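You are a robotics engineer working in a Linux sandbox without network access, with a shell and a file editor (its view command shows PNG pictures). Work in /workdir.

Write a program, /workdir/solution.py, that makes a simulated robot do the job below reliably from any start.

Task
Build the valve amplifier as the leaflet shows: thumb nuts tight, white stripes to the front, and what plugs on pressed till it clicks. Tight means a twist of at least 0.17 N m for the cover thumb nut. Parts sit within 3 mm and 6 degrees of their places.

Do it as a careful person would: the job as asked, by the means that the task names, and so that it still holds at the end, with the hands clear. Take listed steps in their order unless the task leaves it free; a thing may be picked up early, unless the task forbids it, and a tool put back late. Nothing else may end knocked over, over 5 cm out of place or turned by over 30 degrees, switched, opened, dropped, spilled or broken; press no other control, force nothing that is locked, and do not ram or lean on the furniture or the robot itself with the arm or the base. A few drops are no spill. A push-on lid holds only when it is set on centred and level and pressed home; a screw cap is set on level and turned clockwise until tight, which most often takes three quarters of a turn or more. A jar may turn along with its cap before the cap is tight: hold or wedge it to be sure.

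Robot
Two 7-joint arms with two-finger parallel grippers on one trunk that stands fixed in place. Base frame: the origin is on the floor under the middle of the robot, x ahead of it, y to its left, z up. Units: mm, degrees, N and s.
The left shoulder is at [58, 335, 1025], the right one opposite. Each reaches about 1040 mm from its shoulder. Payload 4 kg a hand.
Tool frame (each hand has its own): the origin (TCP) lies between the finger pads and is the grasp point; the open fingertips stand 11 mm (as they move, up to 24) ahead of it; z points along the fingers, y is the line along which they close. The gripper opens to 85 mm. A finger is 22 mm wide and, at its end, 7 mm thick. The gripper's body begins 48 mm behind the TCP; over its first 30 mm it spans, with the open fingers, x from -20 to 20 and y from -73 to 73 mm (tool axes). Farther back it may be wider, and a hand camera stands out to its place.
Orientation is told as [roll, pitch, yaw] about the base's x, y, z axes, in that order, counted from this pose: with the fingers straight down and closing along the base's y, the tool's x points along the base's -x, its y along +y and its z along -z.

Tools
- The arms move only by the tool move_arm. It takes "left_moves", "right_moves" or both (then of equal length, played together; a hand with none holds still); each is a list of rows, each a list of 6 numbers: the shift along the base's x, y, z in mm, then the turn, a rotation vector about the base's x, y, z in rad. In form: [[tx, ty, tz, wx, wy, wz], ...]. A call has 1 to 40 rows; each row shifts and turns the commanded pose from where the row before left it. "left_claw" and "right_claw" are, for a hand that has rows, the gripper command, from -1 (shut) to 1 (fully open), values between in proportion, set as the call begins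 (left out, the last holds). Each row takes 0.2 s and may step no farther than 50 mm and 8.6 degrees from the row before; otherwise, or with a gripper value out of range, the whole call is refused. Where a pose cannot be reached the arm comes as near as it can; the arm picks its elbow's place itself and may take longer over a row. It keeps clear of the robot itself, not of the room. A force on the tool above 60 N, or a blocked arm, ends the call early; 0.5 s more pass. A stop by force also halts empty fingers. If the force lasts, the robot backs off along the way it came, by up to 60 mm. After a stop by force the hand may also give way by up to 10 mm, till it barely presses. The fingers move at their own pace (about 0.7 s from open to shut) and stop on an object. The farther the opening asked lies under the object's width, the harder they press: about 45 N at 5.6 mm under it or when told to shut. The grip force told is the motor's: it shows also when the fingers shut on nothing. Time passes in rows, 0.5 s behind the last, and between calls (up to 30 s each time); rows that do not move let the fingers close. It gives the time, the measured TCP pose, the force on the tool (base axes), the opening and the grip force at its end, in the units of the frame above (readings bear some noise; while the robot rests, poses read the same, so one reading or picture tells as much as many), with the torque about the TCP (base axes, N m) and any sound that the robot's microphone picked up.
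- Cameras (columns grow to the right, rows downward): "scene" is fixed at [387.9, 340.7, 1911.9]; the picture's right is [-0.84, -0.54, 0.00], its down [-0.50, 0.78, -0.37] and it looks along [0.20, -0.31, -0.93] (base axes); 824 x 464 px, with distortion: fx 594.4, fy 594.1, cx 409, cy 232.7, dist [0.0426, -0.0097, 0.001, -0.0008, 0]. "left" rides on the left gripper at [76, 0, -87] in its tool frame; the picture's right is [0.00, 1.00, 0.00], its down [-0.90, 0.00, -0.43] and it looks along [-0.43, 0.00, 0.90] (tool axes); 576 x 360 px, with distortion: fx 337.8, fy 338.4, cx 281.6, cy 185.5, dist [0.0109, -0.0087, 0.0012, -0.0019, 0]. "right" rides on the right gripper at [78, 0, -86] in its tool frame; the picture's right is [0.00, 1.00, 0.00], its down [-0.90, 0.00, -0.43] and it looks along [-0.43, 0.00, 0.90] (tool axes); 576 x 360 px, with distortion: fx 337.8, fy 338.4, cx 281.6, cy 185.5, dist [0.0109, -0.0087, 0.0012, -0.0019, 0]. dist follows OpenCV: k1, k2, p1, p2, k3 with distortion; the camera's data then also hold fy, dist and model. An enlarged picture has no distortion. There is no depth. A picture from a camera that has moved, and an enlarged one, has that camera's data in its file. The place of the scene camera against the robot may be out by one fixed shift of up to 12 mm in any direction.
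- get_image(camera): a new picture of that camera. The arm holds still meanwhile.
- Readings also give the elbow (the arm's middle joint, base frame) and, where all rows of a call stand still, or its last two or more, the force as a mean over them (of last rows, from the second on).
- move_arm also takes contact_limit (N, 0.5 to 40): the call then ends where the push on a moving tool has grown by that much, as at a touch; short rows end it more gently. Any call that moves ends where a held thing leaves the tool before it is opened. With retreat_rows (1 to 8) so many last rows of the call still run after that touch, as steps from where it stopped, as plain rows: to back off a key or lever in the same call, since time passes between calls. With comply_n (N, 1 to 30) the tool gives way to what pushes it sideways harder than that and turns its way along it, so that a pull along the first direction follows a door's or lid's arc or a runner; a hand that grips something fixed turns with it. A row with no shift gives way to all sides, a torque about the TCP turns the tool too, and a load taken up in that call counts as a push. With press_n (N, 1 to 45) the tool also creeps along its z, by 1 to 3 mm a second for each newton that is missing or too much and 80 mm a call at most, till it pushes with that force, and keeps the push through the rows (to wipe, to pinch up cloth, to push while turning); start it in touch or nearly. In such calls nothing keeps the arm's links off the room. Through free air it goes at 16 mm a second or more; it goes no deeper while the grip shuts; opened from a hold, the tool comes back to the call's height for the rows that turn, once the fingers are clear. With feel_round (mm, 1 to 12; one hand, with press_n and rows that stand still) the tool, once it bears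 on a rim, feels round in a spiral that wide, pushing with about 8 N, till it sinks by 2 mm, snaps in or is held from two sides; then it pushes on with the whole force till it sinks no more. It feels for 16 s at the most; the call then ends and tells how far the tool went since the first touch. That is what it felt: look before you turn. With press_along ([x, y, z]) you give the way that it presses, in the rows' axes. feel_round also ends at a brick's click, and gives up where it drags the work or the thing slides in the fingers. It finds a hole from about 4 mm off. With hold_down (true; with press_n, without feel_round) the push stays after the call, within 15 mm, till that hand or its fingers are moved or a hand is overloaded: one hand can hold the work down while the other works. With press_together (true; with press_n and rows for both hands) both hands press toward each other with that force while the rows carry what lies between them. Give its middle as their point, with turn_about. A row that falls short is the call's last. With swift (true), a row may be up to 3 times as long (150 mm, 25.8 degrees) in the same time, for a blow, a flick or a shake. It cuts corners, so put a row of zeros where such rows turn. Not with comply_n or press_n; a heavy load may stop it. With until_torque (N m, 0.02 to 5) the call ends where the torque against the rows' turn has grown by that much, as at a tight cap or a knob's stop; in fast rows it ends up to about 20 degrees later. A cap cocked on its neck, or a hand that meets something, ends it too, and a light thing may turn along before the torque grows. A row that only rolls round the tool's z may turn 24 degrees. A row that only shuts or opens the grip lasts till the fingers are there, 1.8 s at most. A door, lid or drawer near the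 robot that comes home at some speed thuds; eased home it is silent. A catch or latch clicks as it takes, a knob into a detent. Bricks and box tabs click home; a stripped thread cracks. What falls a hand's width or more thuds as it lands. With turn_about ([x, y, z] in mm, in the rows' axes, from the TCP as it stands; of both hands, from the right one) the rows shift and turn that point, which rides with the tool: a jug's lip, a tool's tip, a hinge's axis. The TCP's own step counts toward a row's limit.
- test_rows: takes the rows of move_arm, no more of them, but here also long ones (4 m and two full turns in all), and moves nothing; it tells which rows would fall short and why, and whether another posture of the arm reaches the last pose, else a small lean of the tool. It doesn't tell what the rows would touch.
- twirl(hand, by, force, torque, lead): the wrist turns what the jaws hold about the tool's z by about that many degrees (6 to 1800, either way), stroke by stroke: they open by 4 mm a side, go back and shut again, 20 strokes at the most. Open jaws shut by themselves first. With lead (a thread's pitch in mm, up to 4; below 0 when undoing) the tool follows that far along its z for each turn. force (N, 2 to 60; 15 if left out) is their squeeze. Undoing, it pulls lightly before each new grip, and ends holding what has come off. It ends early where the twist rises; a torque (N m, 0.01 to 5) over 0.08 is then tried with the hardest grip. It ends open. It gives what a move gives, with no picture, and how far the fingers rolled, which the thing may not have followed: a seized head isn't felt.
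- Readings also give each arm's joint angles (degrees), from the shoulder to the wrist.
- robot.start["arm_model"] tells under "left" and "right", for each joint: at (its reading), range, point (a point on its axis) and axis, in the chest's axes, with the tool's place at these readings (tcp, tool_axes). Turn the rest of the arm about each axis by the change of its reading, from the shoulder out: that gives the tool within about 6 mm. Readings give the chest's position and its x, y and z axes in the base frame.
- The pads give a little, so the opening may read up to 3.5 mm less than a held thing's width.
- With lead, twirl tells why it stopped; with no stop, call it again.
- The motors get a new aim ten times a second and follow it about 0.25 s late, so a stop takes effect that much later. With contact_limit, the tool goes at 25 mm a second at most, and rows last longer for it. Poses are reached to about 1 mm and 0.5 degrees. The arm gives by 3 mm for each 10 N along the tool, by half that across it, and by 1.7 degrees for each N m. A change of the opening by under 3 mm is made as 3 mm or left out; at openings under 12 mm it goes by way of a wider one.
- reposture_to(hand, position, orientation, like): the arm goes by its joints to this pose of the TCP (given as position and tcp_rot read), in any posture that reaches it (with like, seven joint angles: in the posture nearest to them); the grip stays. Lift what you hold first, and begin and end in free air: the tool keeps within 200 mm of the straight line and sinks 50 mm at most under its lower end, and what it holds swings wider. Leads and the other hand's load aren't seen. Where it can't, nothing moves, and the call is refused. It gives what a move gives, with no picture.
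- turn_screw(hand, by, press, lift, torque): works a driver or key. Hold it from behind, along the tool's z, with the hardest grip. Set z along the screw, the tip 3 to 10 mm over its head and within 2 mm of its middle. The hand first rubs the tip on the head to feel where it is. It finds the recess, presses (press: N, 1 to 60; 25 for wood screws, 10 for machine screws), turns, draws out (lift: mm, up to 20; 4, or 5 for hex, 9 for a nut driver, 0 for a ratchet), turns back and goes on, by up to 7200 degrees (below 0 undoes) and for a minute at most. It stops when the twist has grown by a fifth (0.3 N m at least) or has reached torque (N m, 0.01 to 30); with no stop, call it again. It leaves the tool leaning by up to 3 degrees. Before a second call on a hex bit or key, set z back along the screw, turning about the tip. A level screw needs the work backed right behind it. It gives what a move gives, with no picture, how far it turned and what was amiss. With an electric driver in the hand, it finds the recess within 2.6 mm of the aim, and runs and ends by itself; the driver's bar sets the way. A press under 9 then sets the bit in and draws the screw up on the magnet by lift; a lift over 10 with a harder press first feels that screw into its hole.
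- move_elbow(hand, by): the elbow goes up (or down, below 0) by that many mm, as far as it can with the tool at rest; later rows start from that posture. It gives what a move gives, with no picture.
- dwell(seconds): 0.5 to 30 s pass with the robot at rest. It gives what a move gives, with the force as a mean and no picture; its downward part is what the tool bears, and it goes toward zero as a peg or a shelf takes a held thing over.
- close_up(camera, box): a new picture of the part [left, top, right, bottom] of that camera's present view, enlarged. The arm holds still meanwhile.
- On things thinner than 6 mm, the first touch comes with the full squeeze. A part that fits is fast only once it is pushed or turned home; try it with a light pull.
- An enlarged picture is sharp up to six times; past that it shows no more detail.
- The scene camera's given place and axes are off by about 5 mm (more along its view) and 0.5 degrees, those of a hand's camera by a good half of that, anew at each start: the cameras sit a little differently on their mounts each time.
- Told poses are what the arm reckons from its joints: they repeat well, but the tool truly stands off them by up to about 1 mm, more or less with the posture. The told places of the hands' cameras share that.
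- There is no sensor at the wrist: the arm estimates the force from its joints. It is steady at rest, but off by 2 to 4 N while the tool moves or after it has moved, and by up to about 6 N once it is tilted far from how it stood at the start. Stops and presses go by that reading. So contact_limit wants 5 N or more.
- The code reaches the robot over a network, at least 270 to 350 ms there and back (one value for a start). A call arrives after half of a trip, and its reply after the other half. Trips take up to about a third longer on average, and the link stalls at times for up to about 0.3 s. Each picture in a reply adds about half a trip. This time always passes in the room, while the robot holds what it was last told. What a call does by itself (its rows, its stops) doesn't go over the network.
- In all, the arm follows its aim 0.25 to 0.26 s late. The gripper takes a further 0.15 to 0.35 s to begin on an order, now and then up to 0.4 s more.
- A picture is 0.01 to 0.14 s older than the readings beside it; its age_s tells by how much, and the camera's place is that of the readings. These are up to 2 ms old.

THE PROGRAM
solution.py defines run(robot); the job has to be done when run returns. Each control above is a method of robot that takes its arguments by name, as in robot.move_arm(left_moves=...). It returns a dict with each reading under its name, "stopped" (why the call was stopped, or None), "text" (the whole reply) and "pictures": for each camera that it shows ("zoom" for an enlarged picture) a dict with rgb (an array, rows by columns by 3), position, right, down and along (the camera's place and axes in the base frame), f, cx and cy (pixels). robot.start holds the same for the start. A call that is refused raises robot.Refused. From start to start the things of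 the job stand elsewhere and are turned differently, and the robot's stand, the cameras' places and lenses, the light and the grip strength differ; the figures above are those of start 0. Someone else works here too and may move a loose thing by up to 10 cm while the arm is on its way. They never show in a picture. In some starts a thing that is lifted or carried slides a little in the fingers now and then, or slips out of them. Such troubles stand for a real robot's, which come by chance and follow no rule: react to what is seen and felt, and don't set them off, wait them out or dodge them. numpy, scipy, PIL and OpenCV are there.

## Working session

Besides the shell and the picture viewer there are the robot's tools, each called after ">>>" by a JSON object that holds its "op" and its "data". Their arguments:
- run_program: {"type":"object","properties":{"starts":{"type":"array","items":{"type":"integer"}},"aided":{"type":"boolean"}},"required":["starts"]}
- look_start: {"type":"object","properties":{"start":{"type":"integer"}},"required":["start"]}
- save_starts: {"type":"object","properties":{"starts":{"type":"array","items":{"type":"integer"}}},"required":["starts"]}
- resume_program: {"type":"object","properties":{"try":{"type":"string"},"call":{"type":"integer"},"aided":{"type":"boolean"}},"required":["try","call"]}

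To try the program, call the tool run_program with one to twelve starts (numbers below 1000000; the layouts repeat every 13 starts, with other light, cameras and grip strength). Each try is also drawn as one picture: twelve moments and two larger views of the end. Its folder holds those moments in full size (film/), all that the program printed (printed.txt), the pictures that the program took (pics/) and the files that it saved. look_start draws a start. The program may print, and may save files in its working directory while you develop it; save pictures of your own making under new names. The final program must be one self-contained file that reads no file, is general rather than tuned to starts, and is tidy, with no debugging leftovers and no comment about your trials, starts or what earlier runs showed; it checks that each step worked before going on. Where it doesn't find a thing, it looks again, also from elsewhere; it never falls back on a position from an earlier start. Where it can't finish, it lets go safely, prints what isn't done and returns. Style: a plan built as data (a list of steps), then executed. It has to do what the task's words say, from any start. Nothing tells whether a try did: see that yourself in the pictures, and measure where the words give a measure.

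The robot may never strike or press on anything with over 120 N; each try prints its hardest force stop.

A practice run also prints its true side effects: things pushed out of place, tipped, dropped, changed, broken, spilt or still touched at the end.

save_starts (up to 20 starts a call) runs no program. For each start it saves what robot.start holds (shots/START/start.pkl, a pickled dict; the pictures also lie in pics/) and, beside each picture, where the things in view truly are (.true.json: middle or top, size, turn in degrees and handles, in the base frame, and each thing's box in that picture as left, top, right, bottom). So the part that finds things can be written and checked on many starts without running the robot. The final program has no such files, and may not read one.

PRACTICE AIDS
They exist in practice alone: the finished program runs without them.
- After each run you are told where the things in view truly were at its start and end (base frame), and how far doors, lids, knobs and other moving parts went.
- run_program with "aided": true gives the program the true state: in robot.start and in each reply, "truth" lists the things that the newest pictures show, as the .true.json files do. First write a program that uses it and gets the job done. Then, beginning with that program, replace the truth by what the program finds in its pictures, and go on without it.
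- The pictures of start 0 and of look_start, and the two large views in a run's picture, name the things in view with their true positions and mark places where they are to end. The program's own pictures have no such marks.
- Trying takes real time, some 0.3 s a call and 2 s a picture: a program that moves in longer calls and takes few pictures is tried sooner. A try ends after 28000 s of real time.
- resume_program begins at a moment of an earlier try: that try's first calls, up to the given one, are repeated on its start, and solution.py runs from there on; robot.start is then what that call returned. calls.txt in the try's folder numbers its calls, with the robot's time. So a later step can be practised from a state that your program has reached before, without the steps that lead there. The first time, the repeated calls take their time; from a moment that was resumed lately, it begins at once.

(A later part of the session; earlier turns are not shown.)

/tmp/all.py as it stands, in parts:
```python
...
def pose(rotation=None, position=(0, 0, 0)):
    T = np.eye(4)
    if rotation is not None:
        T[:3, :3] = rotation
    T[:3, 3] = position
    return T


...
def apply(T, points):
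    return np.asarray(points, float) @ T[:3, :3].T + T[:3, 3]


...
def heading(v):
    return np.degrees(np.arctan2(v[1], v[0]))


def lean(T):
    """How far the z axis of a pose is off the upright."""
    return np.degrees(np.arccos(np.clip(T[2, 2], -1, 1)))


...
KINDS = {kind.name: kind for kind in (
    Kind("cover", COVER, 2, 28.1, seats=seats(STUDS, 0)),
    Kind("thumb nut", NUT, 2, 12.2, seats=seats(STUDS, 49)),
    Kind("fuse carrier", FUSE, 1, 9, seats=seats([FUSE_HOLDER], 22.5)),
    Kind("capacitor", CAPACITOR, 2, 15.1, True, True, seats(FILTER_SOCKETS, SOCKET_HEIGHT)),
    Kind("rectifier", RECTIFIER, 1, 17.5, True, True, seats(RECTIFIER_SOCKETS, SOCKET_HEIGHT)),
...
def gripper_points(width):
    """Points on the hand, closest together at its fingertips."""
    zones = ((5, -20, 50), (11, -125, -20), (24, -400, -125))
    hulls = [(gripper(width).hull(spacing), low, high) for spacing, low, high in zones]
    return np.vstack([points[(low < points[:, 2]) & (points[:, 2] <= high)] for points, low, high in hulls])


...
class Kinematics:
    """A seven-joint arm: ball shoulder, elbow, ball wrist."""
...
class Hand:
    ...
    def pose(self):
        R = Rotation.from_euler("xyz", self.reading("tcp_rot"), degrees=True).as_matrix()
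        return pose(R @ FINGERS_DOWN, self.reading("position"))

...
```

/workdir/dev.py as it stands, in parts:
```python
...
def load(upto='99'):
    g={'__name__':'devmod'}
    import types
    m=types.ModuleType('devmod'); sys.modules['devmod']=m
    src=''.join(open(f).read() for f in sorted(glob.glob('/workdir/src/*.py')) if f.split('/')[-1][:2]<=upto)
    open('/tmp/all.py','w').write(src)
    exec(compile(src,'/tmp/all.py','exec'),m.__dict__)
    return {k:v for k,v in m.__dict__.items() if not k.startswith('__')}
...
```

```bash
cd /workdir && cat dev.py t17.py t18.py t25.py e6.py xlib.py && cat e4.py
```

```text
import glob,pickle,sys,time
def load(upto='99'):
    g={'__name__':'devmod'}
    import types
    m=types.ModuleType('devmod'); sys.modules['devmod']=m
    src=''.join(open(f).read() for f in sorted(glob.glob('/workdir/src/*.py')) if f.split('/')[-1][:2]<=upto)
    open('/tmp/all.py','w').write(src)
    exec(compile(src,'/tmp/all.py','exec'),m.__dict__)
    return {k:v for k,v in m.__dict__.items() if not k.startswith('__')}
def overlay(G,view,bodies,others=(),S=2,spacing=1.5,fine=True):
    import cv2,numpy as np
    im=cv2.resize(np.clip(view.rgb,0,255).astype('u1'),None,fx=S,fy=S,interpolation=cv2.INTER_CUBIC)
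    for b in bodies:
        o=G['Outline'](view,b,[x for x in others if x is not b],spacing)
        if len(o.local)<2: continue
        P,px,n=o.at(b.pose); off,w=o.measure(b.pose,1.0); g=view.grain(P)
        for p,nn,f,ww,gg in zip(px,n,off,w,g):
            ok=ww>0.3 and abs(f)<max(.45,1.5*gg)
            cv2.circle(im,tuple(((p+.5)*S*16-8).astype(int)),16,(0,255,0) if ok else (255,0,255),-1,cv2.LINE_AA,4)
    return im
def save(name,ims,cols=2):
    import cv2,numpy as np
    H=max(i.shape[0] for i in ims);W=max(i.shape[1] for i in ims)
    rows=(len(ims)+cols-1)//cols
    M=np.zeros((rows*H,cols*W,3),'u1')
    for k,i in enumerate(ims): M[k//cols*H:k//cols*H+i.shape[0],k%cols*W:k%cols*W+i.shape[1]]=i
    cv2.imwrite('/workdir/view/'+name+'.png',M[...,::-1])
def survey(L):
    import cv2
    f=glob.glob(f'/workdir/runs/01[56]_start{104+L}/survey.pkl')[0]
    D=pickle.load(open(f,'rb'))
    for d in D: d['pic']['rgb']=cv2.imdecode(d['pic'].pop('png'),cv2.IMREAD_COLOR)
    return D
def truths(D):
    import numpy as np
    out=[]
    for d in D:
        for t in d['truth'] or []:
            if not any(o['name']==t['name'] and np.linalg.norm(np.subtract(o['centre'],t['centre']))<12 for o in out): out.append(t)
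    return out
from dev import *
G=load(); globals().update(G)
np.set_printoptions(precision=2,suppress=True,linewidth=200)
def views(L,tags='AB'):
    D=survey(L); out={}
    for n in ('left','right'):
        ds=[d for d in D if d['cam']==n]; ms=[inverse(d['pose'])@View(d['pic']).told for d in ds]
        m=pose(Rotation.from_matrix([x[:3,:3] for x in ms]).mean().as_matrix(),np.mean([x[:3,3] for x in ms],0))
        d=[d for d in ds if d['tag']=='finger'][2]; v=View(d['pic']); v.pose=m; S=pad_edges(d['width'])
        T=slide_to_edges([v],Body(S,np.eye(4)),lattice((8,8,11),1.5,m[:3,:3]),blur=1.0)
        f=fit_edges([v],Body(S,T),belief(4,.001),reaches=(1.5,1,.5,.5),spacing=1)
        corr=inverse(m)@inverse(f.pose)@m; out[n]=[]
        for d in ds:
            v=View(d['pic'],corr); v.hands=[Body(gripper(40),v.told@inverse(m))]; v.tag=d['tag']; out[n].append(v)
    return out,truths(D)
def camera_turns(groups,chassis):
    rows=[];size=6+3*len(groups)
    H=np.zeros((size,size)); b=np.zeros(size); H[:6,:6]=belief(20,(0.03,0.03,5)); H[6:,6:]=np.eye(size-6)/np.radians(.3)**2
    for k,views in enumerate(groups):
        for v in views:
            fit=fit_edges([v],chassis,belief(6,1),reaches=(4,2.5,1.5,1),spacing=4)
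            if fit.support<.4 or fit.count<60: print('   skip',fit.support,fit.count); continue
            R=v.pose[:3,:3]; J=np.zeros((6,size)); J[:,:6]=np.eye(6)
            J[:,6+3*k:9+3*k]=-np.vstack([np.cross(R.T,chassis.middle-v.hands[0].pose[:3,3]).T,R])
            W=np.linalg.inv(np.linalg.inv(fit.information+belief(20,5))+np.linalg.inv(belief(.7,.1)))
            e=motion(chassis.pose,fit.pose,chassis.middle); H+=J.T@W@J; b+=J.T@W@e; rows.append((J,e,fit))
    x=np.linalg.solve(H,b)
    if VERB:
        for J,e,f in rows: print('    ',e*[1,1,1,57,57,57],(e-J@x)*[1,1,1,57,57,57],round(f.support,2),f.count)
    return twist(x[:6],chassis.middle)@chassis.pose,x[6:].reshape(-1,3)
VERB=0
if __name__=='__main__':
  M=pickle.load(open('data/mounts.pkl','rb'))
  for L in range(13):
    VERB=L<2
    VV,tr=views(L); groups=[[v for v in VV[n] if v.tag in 'AB'] for n in VV]
    E=[Evidence(v,v.hands) for g in groups for v in g]
    f=find_chassis(E,750); t=time.time()
    T,turns=camera_turns(groups,Body(CHASSIS,f.pose)); t=time.time()-t
    for n,w in zip(VV,turns):
        for v in VV[n]: v.pose=v.pose@twist(np.r_[0,0,0,w],apply(inverse(v.pose),v.hands[0].pose[:3,3]))
    f2=fit_edges(groups[0]+groups[1],Body(CHASSIS,T),belief(6,(.02,.02,3)),reaches=(2,1.5),spacing=5)
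    close=[fit_edges([v],Body(CHASSIS,T),belief(6,1),reaches=(3,2,1,.6),spacing=4).pose[:3,3] for n in VV for v in VV[n] if v.tag=='chassis']
    print(L,f.pose[:3,3],round(f.support,2),'->',T[:3,3],round(f2.support,2),[t['centre'][:2] for t in tr if 'chassis' in t['name']],np.degrees(turns).ravel(),'close',np.mean(close,0),np.std(close,0),round(t,1))
from t17 import *
def draw(V,things,idx=(0,1,2,4,5,7)):
    out=[]
    for v in [V[i] for i in idx]:
        im=np.clip(v.rgb,0,255).astype('u1').copy()
        for t in things:
            o=Outline(v,t,[x for x in things if x is not t],1.5)
            for p in o.at(t.pose)[1] if len(o.local)>1 else []: cv2.circle(im,tuple((p*16).astype(int)),6,(0,255,0),-1,cv2.LINE_AA,4)
            p=v.project(t.middle)
            if t.kind.name!='ring' and v.shows(p): cv2.putText(im,t.kind.name[:3],tuple((p+[-12,-16]).astype(int)),0,.4,(0,255,255),1,cv2.LINE_AA)
        out.append(im)
    return out
NAMES={'transformer cover':'cover','rectifier valve':'rectifier','filter capacitor':'capacitor','cover thumb nut':'thumb nut','pointer knob':'knob'}
def check(found,tr):
    msg=[]
    for t in tr:
        n=NAMES.get(t['name'],t['name'])
        if n not in KINDS: continue
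        c=[f for f in found if f.kind.name==n]
        d=[np.linalg.norm(f.middle-t['centre']) for f in c]
        if not c or min(d)>4 or abs(lean(c[np.argmin(d)].pose)-t['tilt'])>5: msg.append(f"MISS {n} {t['centre']} T{t['tilt']:.0f} d={min(d,default=0):.0f}"+(f" T{lean(c[np.argmin(d)].pose):.0f}" if c else ''))
    return msg
def aligned(L):
    VV,tr=views(L); groups=[[v for v in VV[n] if v.tag in 'AB'] for n in VV]; V=groups[0]+groups[1]
    for n,g in zip(VV,groups):
        k=colour_balance(g)
        for v in VV[n]: v.rgb=v.rgb*k
    ch=find_chassis([Evidence(v) for v in V],750)
    for n,w in zip(VV,G['camera_turns'](groups,ch)):
        for v in VV[n]: v.pose=v.pose@twist(np.r_[0,0,0,w],apply(inverse(v.pose),v.hands[0].pose[:3,3]))
    ch.pose=fit_edges(V,ch,belief(6,(.02,.02,3)),reaches=(3,2,1.5),spacing=5).pose
    return VV,V,ch,tr
if __name__=='__main__':
  for L in map(int,sys.argv[1:]):
    VV,V,ch,tr=aligned(L); t=time.time()
    E=[Evidence(v) for v in V]; S=Scene(E,ch); t1=time.time()
    S.search(E,170); t2=time.time(); found=S.things
    print(L,round(t1-t,1),round(t2-t1,1),S.mat.shape.low[:2],S.mat.shape.high[:2],heading(S.mat.pose[:3,0]),check(found,tr),[(k.name,S.lacking(k)) for k in KINDS.values() if S.lacking(k)],'\n    ',' '.join(f"{x.kind.name[:3]}{'L'*int(lean(x.pose)>45)}:{x.dbg[2]:.0f}/{x.dbg[0]*100:.0f}" for x in found if hasattr(x,'dbg')),'| dropped',[(x.kind.name,x.middle.round().tolist(),np.round(getattr(x,'dbg',0),2).tolist()) for x in getattr(S,'dropped',[])],flush=True)
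    pickle.dump([(x.kind.name,x.pose) for x in found]+[('chassis',ch.pose)],open(f'data/found{L}.pkl','wb'))
    save(f'f{L}',draw(V,found),3)
from t18 import *
ims=[]
for L in (12,9,2,7):
    VV,V,ch,tr=aligned(L); S=Scene([Evidence(v) for v in V],ch)
    F=pickle.load(open(f'data/found{L}.pkl','rb')); S.things=[Thing(KINDS[m].shape.plain,T,KINDS[m]) for m,T in F[:-1]]
    for v in VV['left']+VV['right']:
        if v.tag!='part': continue
        B=[]
        for t in S.things:
            if v.shows(v.project(t.middle),-20):
                f=S.fit(t,[v],7.5); B.append(Thing(t.shape,f.pose,t.kind)); print(L,len(ims),t.kind.name,round(lean(f.pose)),round(f.support,2),f.count,B[-1].middle-t.middle)
        ims.append(overlay(G,v,B,B+[S.chassis,S.mat,S.table],S=1,spacing=1.2))
save('a',ims,4)
import os
def run(robot):
    x=XP(robot); D=[]; flat=Terrain(np.full(MAP_SIZE,900,np.float32))
    def shot(tag,cam,box):
        r=x.link.call('close_up',camera=cam,box=[int(b) for b in box]); p=dict(r['pictures']['zoom']); p['png']=cv2.imencode('.png',p.pop('rgb'))[1]
        h=x.H.get(cam)
        D.append(dict(tag=tag,cam=cam,pic=p,pose=h.pose if h else None,width=h.width if h else None,truth=r.get('truth'),joints=h.joints if h else None)); return r.get('truth') or []
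    def go(h,T,w=None):
        try: h.travel(T,flat,gripper_points(40),w); return True
        except Trouble as e: print('   trouble',e); return False
    def halves(tag,h):
        return shot(tag,h.name,[0,0,384,240])+shot(tag,h.name,[192,0,576,240])
    def around(h,P,r):
        h.lens.pose=h.pose@h.mount; px=h.lens.project(np.asarray(P,float)); hf=max(30,r/h.lens.grain(P)); m=np.clip(px,[hf*1.6,hf],[576-hf*1.6,360-hf]); return np.r_[m-[hf*1.6,hf],m+[hf*1.6,hf]]
    for n in ('left','right'):
        h=x.H[n]; go(h,h.vantage(np.array([665,h.side*230,761]),500,0,17),40)
    tr={}
    for n in ('left','right'):
        h=x.H[n]; s=h.side; tr[n]=halves('A',h); shot('finger',n,[170,200,400,344]); h.grip(70); shot('finger',n,[120,170,440,360]); h.grip(40)
        go(h,h.vantage(np.array([692,s*230,761]),545,180,-21)); tr[n]+=halves('B',h); shot('finger',n,[170,200,400,344])
    C=np.array([t['centre'] for t in tr['left']+tr['right'] if 'chassis' in t['name']][0])-[0,0,5]
    for n,o in (('left','right'),('right','left')):
        h=x.H[n]; s=h.side; go(x.H[o],tool_pose((400,-s*500,1080),180,-10))
        for P,d,yaw,tilt in ((C+[-30,s*30,0],270,180,-25),(C+[-20,s*40,0],260,-s*90,20),(C+[0,s*30,0],270,-s*25,15)):
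            if go(h,h.vantage(P,d,yaw,tilt)): shot('chassis',n,[96,0,480,240])
        done=[]
        for t in tr[n]:
            P=np.array(t['centre'])
            if (t['tilt']>5 or 'knob' in t['name']) and P[1]*s>0 and all(np.linalg.norm(P-q)>5 for q in done):
                done.append(P)
                if go(h,h.vantage(P,290,-s*25,8)): shot('part',n,around(h,P,45))
        go(h,tool_pose((400,s*500,1080),180,-10))
    shot('scene','scene',[0,0,824,464])
    pickle.dump(D,open('survey.pkl','wb'))

import pickle
np.set_printoptions(precision=2,suppress=True,linewidth=200)
class XP:
    def __init__(s,robot,start=None):
        s.robot=robot
        if 'arm_model' not in robot.start:
            base=pickle.load(open('/workdir/shots/%d/start.pkl'%start,'rb')); now=dict(robot.start)
            class R: pass
            r=R(); r.start=base; s.link=Link(robot); s.link.robot=r; s.link.readings=dict(base)
            s.H={n:Hand(s.link,n) for n in ('left','right')}
            s.link.robot=robot; s.link.readings.update(now)
            for h in s.H.values(): h.aim=h.pose
        else:
            s.link=Link(robot); s.H={n:Hand(s.link,n) for n in ('left','right')}
    def truth(s,name,cam='scene'):
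        r=s.link.call('get_image',camera=cam)
        out=[t for t in r['truth'] if name in t['name']] if isinstance(r['truth'],list) else [t for t in r['truth']['things'] if name in t['name']]
        for t in out: print('   truth',{k:v for k,v in t.items() if k not in('box','size')})
        return out
    def say(s,tag,h,r=None):
        T=h.pose
        extra=''
        if r is not None:
            extra=' | '+' ; '.join(l for l in r['text'].split('\n') if not l.startswith(('left_','right_','time','chest','truth','left joints allow','right joints allow')))[:400]
        print(f"{tag}: t={s.link.readings['time']:.1f} p={T[:3,3]} err={T[:3,3]-h.aim[:3,3]} {np.degrees(rotvec(T[:3,:3]@h.aim[:3,:3].T))} F={h.reading('force')} M={h.reading('wrist_torque')} w={h.width} g={h.reading('grasp_force')}{extra}")
    def go(s,h,T,width=None):
        opts=[(h.arm.follow(h.reading('joint angles'),p)[1],p) for p in (blend(h.aim,T),blend(h.aim,T,True))]
        e,p=opts[0] if opts[0][0]>2 else opts[1]
        if e<2: print('HARD',[o[0] for o in opts]); e,p=max(opts,key=lambda o:o[0])
        r=h.follow(p,width=width); return r
    def snap(s,h,P,r=30):
        return h.picture(np.asarray(P,float)+np.vstack([np.eye(3),-np.eye(3)])*r)
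    def scene(s,P,r=60):
        lens=View(s.link.call('get_image',camera='scene')['pictures']['scene'])
        return s.link.close_up('scene',lens,np.asarray(P,float)+np.vstack([np.eye(3),-np.eye(3)])*r,np.eye(4))
    def arrive(s,h,T,width=None):
        r=s.go(h,T,width)
        for _ in range(3):
            if distance(h.pose,T)<0.9 and angle_between(h.pose,T)<.6: break
            h.aim=h.pose; r=h.move(T)
        return r
    def near(s,name,P):
        r=s.link.call('get_image',camera='scene'); out=[t for t in r['truth'] if name in t['name']]
        for cam in ('left','right'):
            if not out or min(np.linalg.norm(np.array(t['centre'][:2])-P[:2]) for t in out)>60:
                out+=[t for t in s.link.call('get_image',camera=cam)['truth'] if name in t['name']]
        t=min(out,key=lambda t:np.linalg.norm(np.array(t['centre'][:2])-P[:2])); print('   truth',t['name'],t['centre'],t['yaw'],t['tilt'],t['foot_top_z']); return t
def up(T,d): return shift(0,0,d)@T
import os
def nut_test(x):
    h=x.H['right']
    x.arrive(h,tool_pose((745,-277,876),212,-15),85)
    t=x.near('cover',np.array([745,-277]))
    G=tool_pose((*t['centre'][:2],810-14),180+wrap(t['yaw']-20,90)+20,-15)
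    x.arrive(h,up(G,50),85); h.move(G,step=20,contact_limit=10); h.grip(45); h.move(up(G,130))
    P=tool_pose((762,-138,860-14),180,-15)
    x.arrive(h,up(P,60)); x.say('in',h,h.move(up(P,-3),step=5,contact_limit=8)); h.grip(75); h.move(up(h.aim,50))
    x.arrive(h,tool_pose((690,-235,850),196,-22),40)
    t=x.near('nut',np.array([690,-235]))
    G=turn(Y,0)@tool_pose((*t['centre'][:2],761+7),196,-22)@shift(0,0,-23.5)
    x.arrive(h,up(G,30),40); x.say('down',h,h.move(G,step=20,contact_limit=10)); x.say('grip',h,h.grip(0)); h.move(up(G,125))
    c=np.array([762,-138,860.])
    P=tool_pose(c+[0,0,7],196+65,-22)@shift(0,0,-23.5)
    x.say('over',h,x.arrive(h,up(P,16)))
    x.say('in',h,h.move(up(P,3),step=2,contact_limit=6))
    x.near('nut',c[:2])
    z=h.pose[2,3]-P[2,3]; S=130.
    done=0
    for k in range(15):
        A=up(P,z); n=(8,6,6)[min(k//3,2)]
        path=[A]*3*(k>0)+[up(turn(Z,-S*i/n,c)@A,-S*i/n/360) for i in range(1,n+1)]
        r=h.follow(path,width=0,swift=True); x.say('turn',h,r); z-=S/360
        B=h.aim; A=up(P,z)
        r=h.follow([B]*3+[turn(Z,S*i/6,c)@B for i in range(1,7)],width=40,swift=True)
        if k%3==0: x.say(' back',h,r); x.near('nut',c[:2])
    x.near('cover',c[:2]); x.near('nut',c[:2])
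    for k in range(4):
        A=up(P,z); h.follow([A],width=0)
        for i in range(1,14):
            r=h.follow([turn(Z,-10*i,c)@A]); print(k,i,h.reading('wrist_torque'),h.reading('force'),round(np.degrees(rotvec(h.pose[:3,:3]@h.aim[:3,:3].T))[2],1),h.width,[l for l in r['text'].split('\n') if 'sound' in l or 'crack' in l or 'click' in l])
        B=h.aim; h.follow([B]*3+[turn(Z,130*i/6,c)@B for i in range(1,7)],width=40,swift=True)
        x.near('nut',c[:2]); z=max(z-S/360,0)
    x.near('cover',c[:2])
    h.move(shift(-30,0,50)@h.aim)
def plug_test(x,cases):
    h=x.H['left']
    for name,src,dst,gh,off,dyaw,mode in cases:
        print('==',name,off,dyaw,mode)
        x.arrive(h,tool_pose((*src,930),160,-20),50)
        t=x.near(name,np.array(src))
        rel=160
        G=tool_pose((*t['centre'][:2],776+gh),t['yaw']+90+rel,-20)
        x.arrive(h,up(G,50),50); h.move(G,step=20,contact_limit=10); x.say('grip',h,h.grip(0)); h.move(up(G,150))
        P=tool_pose((dst[0]+off[0],dst[1]+off[1],823+gh),rel+dyaw,-20)
        x.go(h,up(P,103)); x.arrive(h,up(P,17))
        x.near(name,P[:2,3])
        x.say('in',h,h.move(up(P,-3),step=2,contact_limit=6)); print('  height',h.pose[2,3]-P[2,3])
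        if mode=='feel':
            x.say('feel',h,h.follow([h.aim]*3,press_n=30,press_along=[0,0,-1],feel_round=4)); print('  height',h.pose[2,3]-P[2,3])
        else:
            for f in mode:
                x.say('press',h,h.follow([h.aim]*5,press_n=f,press_along=[0,0,-1])); print('  height',h.pose[2,3]-P[2,3])
        x.near(name,P[:2,3])
        if h.pose[2,3]-P[2,3]>6:
            for a in (-dyaw/2,-dyaw/2):
                x.say('twist',h,h.follow([turn(Z,a*i/4,h.aim[:3,3])@h.aim for i in range(1,5)]+[turn(Z,a,h.aim[:3,3])@h.aim]*3,press_n=15,press_along=[0,0,-1])); print('  height',h.pose[2,3]-P[2,3])
            x.say('feel',h,h.follow([h.aim]*3,press_n=40,press_along=[0,0,-1],feel_round=4)); print('  height',h.pose[2,3]-P[2,3])
            x.near(name,P[:2,3])
        x.snap(h,[*dst,830],30)
        h.grip(45); h.move(shift(-20,10,80)@h.aim)
def knob_test(x):
    h=x.H['right']
    x.arrive(h,tool_pose((539,-320,850),180,0),45)
    t=x.near('knob',np.array([539,-320]))
    G=tool_pose((*t['centre'][:2],761+5+23.5),t['yaw']+90+180,0)
    x.arrive(h,up(G,30),45); h.move(G,step=20,contact_limit=10); x.say('grip',h,h.grip(0)); h.move(up(G,100))
    P=tool_pose((628,-78,811+5+23.5),180,0)
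    x.go(h,up(P,50)); x.arrive(h,up(P,21)); x.snap(h,[628,-78,825],30)
    x.say('in',h,h.move(up(P,-3),step=2,contact_limit=6)); print('  height',h.pose[2,3]-P[2,3])
    for f in (8,15,22,30,40):
        x.say('press',h,h.follow([h.aim]*5,press_n=f,press_along=[0,0,-1])); print('  height',h.pose[2,3]-P[2,3])
    x.near('knob',P[:2,3])
    for a in (5,5,5,-10,-10,-10,15):
        x.say('turn',h,h.move(turn(Z,a,h.aim[:3,3])@h.aim)); 
        if a==5: x.near('knob',P[:2,3])
    x.near('knob',P[:2,3])
    h.grip(45); h.move(up(h.aim,60)); x.near('knob',P[:2,3]); x.snap(h,[628,-78,825],30)
    x.arrive(h,tool_pose((813,-491,830),170,-30),45)
    t=x.near('fuse',np.array([813,-491]))
    v=x.snap(h,t['centre'],30)
    pickle.dump((v,h.pose),open('fuse.pkl','wb')) if 0 else None
def run(robot):
    x=XP(robot); S=int(os.getcwd().split('start')[-1])
    if S==1: nut_test(x)
    if S==14: plug_test(x,[('capacitor',(575,335),(762,32),45,(0,0),0,(8,15,22,30,40)),('capacitor',(735,195),(762,-72),45,(1.5,0),0,(10,20,40)),('power',(575,265),(688,102),55,(0,0),8,(10,20,40))])
    if S==40: plug_test(x,[('capacitor',(575,335),(762,32),45,(0,2.5),0,'feel'),('rectifier',(735,335),(688,-20),65,(0,0),4,(10,20,40)),('driver',(575,195),(626,102),38,(0,0),16,(10,20,40))])
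    if S==27: knob_test(x)
```

View /workdir/view/f9.png

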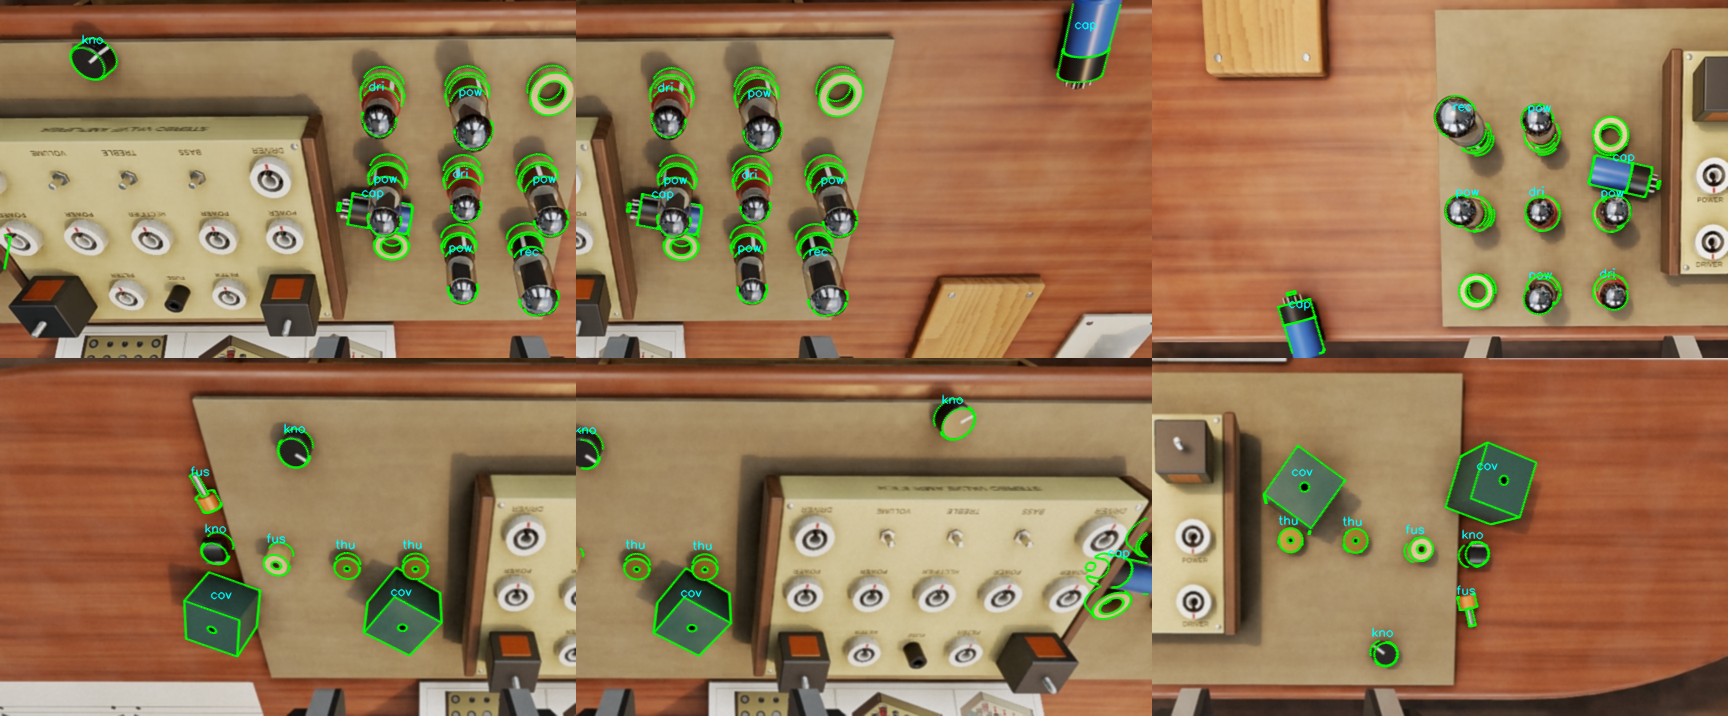

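View /workdir/start0/pics/000_scene.png

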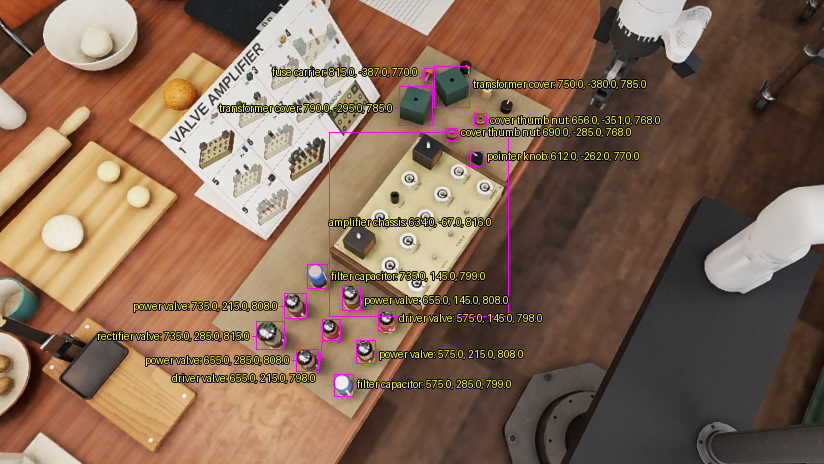

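```bash
cd /workdir && export OMP_NUM_THREADS=1 && python3 - <<'E'
from dev import *
G=load(); globals().update(G)
np.set_printoptions(precision=0,suppress=True,linewidth=200)
for L in range(13):
    F=pickle.load(open(f'data/found{L}.pkl','rb'))
    print('L',L,'chassis',F[-1][1][:3,3],round(heading(F[-1][1][:3,0])))
    s=''
    for n,T in F[:-1]:
        if n=='ring' or (KINDS[n].plug and lean(T)<30): continue
        m=apply(T,KINDS[n].shape.middle)
        s+=f" {n[:3]}({m[0]:.0f},{m[1]:.0f},{m[2]:.0f}"+(f" T{lean(T):.0f} h{heading(T[:3,2]):.0f}" if lean(T)>4 else '')+')'
    print('   ',s)
E
```

```text
L 0 chassis [634. -67. 810.] -92
     cov(790,-296,785) cov(750,-381,785) thu(690,-286,767) thu(655,-351,767) kno(613,-263,770) kno(623,-411,770) kno(754,-454,770) fus(816,-388,769 T90 h-85)
L 1 chassis [699. -19. 811.] -90
     cov(745,-276,786) cov(784,-387,784) thu(689,-234,768) thu(690,-302,768) kno(611,-286,771) kno(539,-320,771) kno(672,-435,763 T92 h98) fus(813,-491,759 T90 h-118) fus(680,-369,772)
L 2 chassis [701. -20. 810.] -90
     cov(611,-270,784) cov(790,-341,785) cap(713,220,775 T88 h-146) thu(680,-235,767) thu(686,-315,767) kno(751,-408,769) fus(630,-394,769 T90 h-168) kno(716,-428,762 T25 h-94) kno(543,-116,770) fus(681,-370,771)
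L 3 chassis [700.  30. 811.] -90
     cov(771,-216,785) cov(686,-394,780 T13 h-97) cap(554,174,776 T87 h157) thu(658,-191,768) thu(689,-254,768) kno(622,-243,770) kno(595,-185,770) kno(802,-357,769 T9 h154) fus(825,-293,769 T90 h-110) fus(680,-322,771)
L 4 chassis [699. -20. 812.] -90
     cov(802,-249,785) cov(809,-445,779 T12 h-79) thu(689,-302,768) thu(689,-234,768) fus(784,-332,770 T90 h177) kno(587,-430,760) kno(652,-429,758 T7 h116) kno(725,-210,771) fus(679,-370,773)
L 5 chassis [699. -21. 810.] -90
     cov(790,-246,784) cap(586,304,775 T89 h22) cov(754,-415,783) thu(689,-236,767) kno(539,-235,772) thu(688,-307,767) kno(815,-325,769) kno(590,-395,769) fus(679,-372,771) fus(630,-405,770 T99 h-82)
L 6 chassis [701. -21. 810.] -90
     cov(790,-247,785) cov(813,-435,778 T8 h-110) cap(620,333,776 T88 h74) cap(712,167,776 T87 h145) pow(763,291,776 T89 h147) thu(690,-237,767) kno(764,-338,770) kno(705,-349,770) thu(690,-305,767) fus(576,-303,769 T90 h-116) kno(538,-65,771) fus(680,-373,772)
L 7 chassis [700. -22. 811.] -90
     cov(647,-415,785) cap(548,139,776 T88 h76) cov(781,-434,781 T12 h-90) cap(606,477,765 T88 h-25) thu(690,-236,768) thu(651,-289,768) kno(819,-347,770) fus(754,-340,770 T89 h-102) kno(731,-243,770) kno(601,-440,763 T90 h-81) fus(681,-371,772)
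L 8 chassis [626.  27. 811.] 84
     cov(736,-208,785) cov(823,-306,784) cap(541,410,777 T90 h25) thu(688,-185,767) thu(688,-253,767) kno(543,-227,772) fus(624,-258,770 T90 h48) kno(656,-363,769) kno(617,-386,763 T88 h-98) fus(678,-321,772)
L 9 chassis [700. -19. 810.] -90
     cov(737,-248,785) cov(745,-438,780 T11 h-89) cap(692,181,776 T89 h77) cap(538,527,765 T90 h-166) thu(690,-303,767) thu(690,-235,767) kno(571,-335,770) kno(545,-33,771) fus(617,-430,758 T88 h16) kno(677,-433,759) fus(681,-369,772)
L 10 chassis [675. -48. 811.] -178
     cov(822,-284,785) cov(766,-393,785) cap(670,136,777 T89 h-133) cap(722,108,777 T89 h26) thu(690,-235,768) thu(690,-303,768) kno(624,-269,771) kno(551,-232,771) kno(718,-303,771) fus(655,-378,770 T90 h-39) fus(680,-369,772)
L 11 chassis [700. -22. 811.] -90
     cov(789,-247,785) cov(709,-408,785) cap(560,90,776 T90 h-107) thu(689,-236,767) thu(689,-304,767) kno(613,-217,770) kno(779,-375,770) kno(619,-358,770) fus(680,-372,772) fus(605,-418,762 T97 h-105)
L 12 chassis [699.  30. 811.] -90
     cov(747,-232,785) cov(825,-383,780 T12 h-93) thu(689,-185,768) thu(689,-253,768) kno(625,-228,770) pow(705,296,776 T89 h-81) kno(811,-256,770) kno(545,-260,771) cap(521,505,765 T89 h-157) fus(698,-366,770 T90 h71) fus(680,-319,772)
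```

```bash
cd /workdir && export OMP_NUM_THREADS=1 && grep -h -A3 "^turn\|^press" runs/*_start27/printed.txt | cut -c1-260 | head -50; python3 - <<'E'
from dev import *
G=load(); globals().update(G)
s=pickle.load(open('shots/1/start.pkl','rb'))
K=Kinematics(s['arm_model']['left'],pose(np.transpose(s["chest axes"]), s["chest position"]))
print(K.upper,K.fore,K.hand,K.shoulder,len(gripper_points(40)))
print(s.keys())
E
sed -n 1,12p runs/*_start27/calls.txt | cut -c1-200
```

```text
press: t=25.2 p=[628.  -77.8 843.9] err=[0. 0. 0.] [0. 0. 0.] F=[-0.7 -1.   8.6] M=[-0.09  0.13 -0.21] w=25.6 g=51.4 | 
  height 4.399999999999977
press: t=27.0 p=[628.  -77.8 843.9] err=[0. 0. 0.] [0. 0. 0.] F=[-3.5 -2.2 15.8] M=[-0.14  0.2  -0.22] w=25.6 g=51.3 | 
  height 4.399999999999977
press: t=28.8 p=[628.  -77.8 843.8] err=[0. 0. 0.] [0. 0. 0.] F=[-6.1 -3.5 23. ] M=[-0.2   0.27 -0.19] w=25.6 g=51.6 | 
  height 4.2999999999999545
press: t=30.6 p=[627.9 -78.1 842.7] err=[0. 0. 0.] [0. 0. 0.] F=[-9.7 -7.8 29.1] M=[ 0.01  0.27 -0.14] w=25.6 g=51.5 | heard: snap
  height 3.2000000000000455
press: t=32.5 p=[628.  -78.2 842.3] err=[0. 0. 0.] [0. 0. 0.] F=[-14.2  -9.8  40.3] M=[ 0.04  0.23 -0.16] w=25.6 g=51.8 | 
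  height 2.7999999999999545
   truth pointer knob [628.0, -78.0, 824.0] -90.0 0 [814.0, 833.0]
turn: t=34.0 p=[629.6 -78.2 838. ] err=[ 1.6 -0.  -4.3] [-0.11  0.09 -0.8 ] F=[-7.3 -4.9 30.8] M=[-0.37  0.37 -0.15] w=25.6 g=51.2 | 
   truth pointer knob [628.0, -78.0, 824.0] -90.0 0 [814.0, 833.0]
turn: t=35.4 p=[630.2 -77.9 835.8] err=[ 2.2  0.3 -6.5] [ 0. -0. -1.] F=[-6.2 -3.9 29. ] M=[-0.43  0.41 -0.31] w=25.2 g=52.1 | 
   truth pointer knob [628.0, -78.0, 824.0] -90.0 0 [814.0, 833.0]
turn: t=36.9 p=[630.7 -77.5 834.8] err=[ 2.7  0.7 -7.5] [-0.24  0.14 -1.  ] F=[-5.3 -2.2 27.2] M=[-0.41  0.28 -0.39] w=25.6 g=52.0 | 
   truth pointer knob [628.0, -78.0, 824.0] -90.0 0 [814.0, 833.0]
turn: t=38.7 p=[632.  -77.4 836.3] err=[0. 0. 0.] [0. 0. 0.] F=[0.1 0.8 1.7] M=[-0.27  0.04  0.08] w=25.2 g=51.7 | heard: pop ; stops so far: 1, the hardest at 60 N ; stopped in row 2 (right hand): the force on the tool passed its limit at 60 N (the readings a
turn: t=39.9 p=[632.  -78.3 835.9] err=[ 0.  -0.9 -0.4] [-0.  -0.1  0.3] F=[ 2.  -0.3  3.9] M=[-0.33  0.34  0.  ] w=25.2 g=52.0 | stops so far: 1, the hardest at 60 N
turn: t=41.1 p=[632.2 -78.8 835.9] err=[ 0.2 -1.4 -0.4] [-0.12 -0.08  0.2 ] F=[ 0.9 -0.7  2.7] M=[-0.38  0.4  -0.07] w=25.2 g=52.0 | stops so far: 1, the hardest at 60 N
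turn: t=42.3 p=[631.9 -77.8 836.1] err=[-0.1 -0.4 -0.2] [-0.09 -0.21  0.2 ] F=[0.4 0.8 2.6] M=[-0.36  0.09  0.13] w=25.2 g=51.2 | stops so far: 1, the hardest at 60 N
   truth pointer knob [628.0, -78.0, 825.0] -96.0 0 [815.0, 834.0]
   truth pointer knob [628.0, -78.0, 825.0] -96.0 0 [815.0, 834.0]
   truth fuse carrier [813.0, -491.0, 759.0] 154.0 90 [748.0, 770.0]
420.71599067972534 314.35951744332215 309.4999703127987 [  59.99827813  335.38422221 1024.8       ] 1516
dict_keys(['stopped', 'text', 'time', 'left_position', 'left_tcp_rot', 'left_force', 'left_wrist_torque', 'left_width', 'left_grasp_force', 'left_joint angles', 'left_elbow', 'right_position', 'right_tcp_rot', 'right_force', 'right_wrist_torque', 'right_width', 'right_grasp_force', 'right_joint angles', 'right_elbow', 'chest position', 'chest axes', 'pictures', 'arm_model'])
1 5.1 s move_arm
2 6.1 s move_arm
3 6.4 s get_image
4 7.6 s move_arm
5 9.6 s move_arm
6 11.8 s move_arm
7 13.2 s move_arm
8 16.0 s move_arm
9 17.8 s move_arm
10 18.8 s move_arm
11 20.0 s move_arm
12 20.3 s close_up
```

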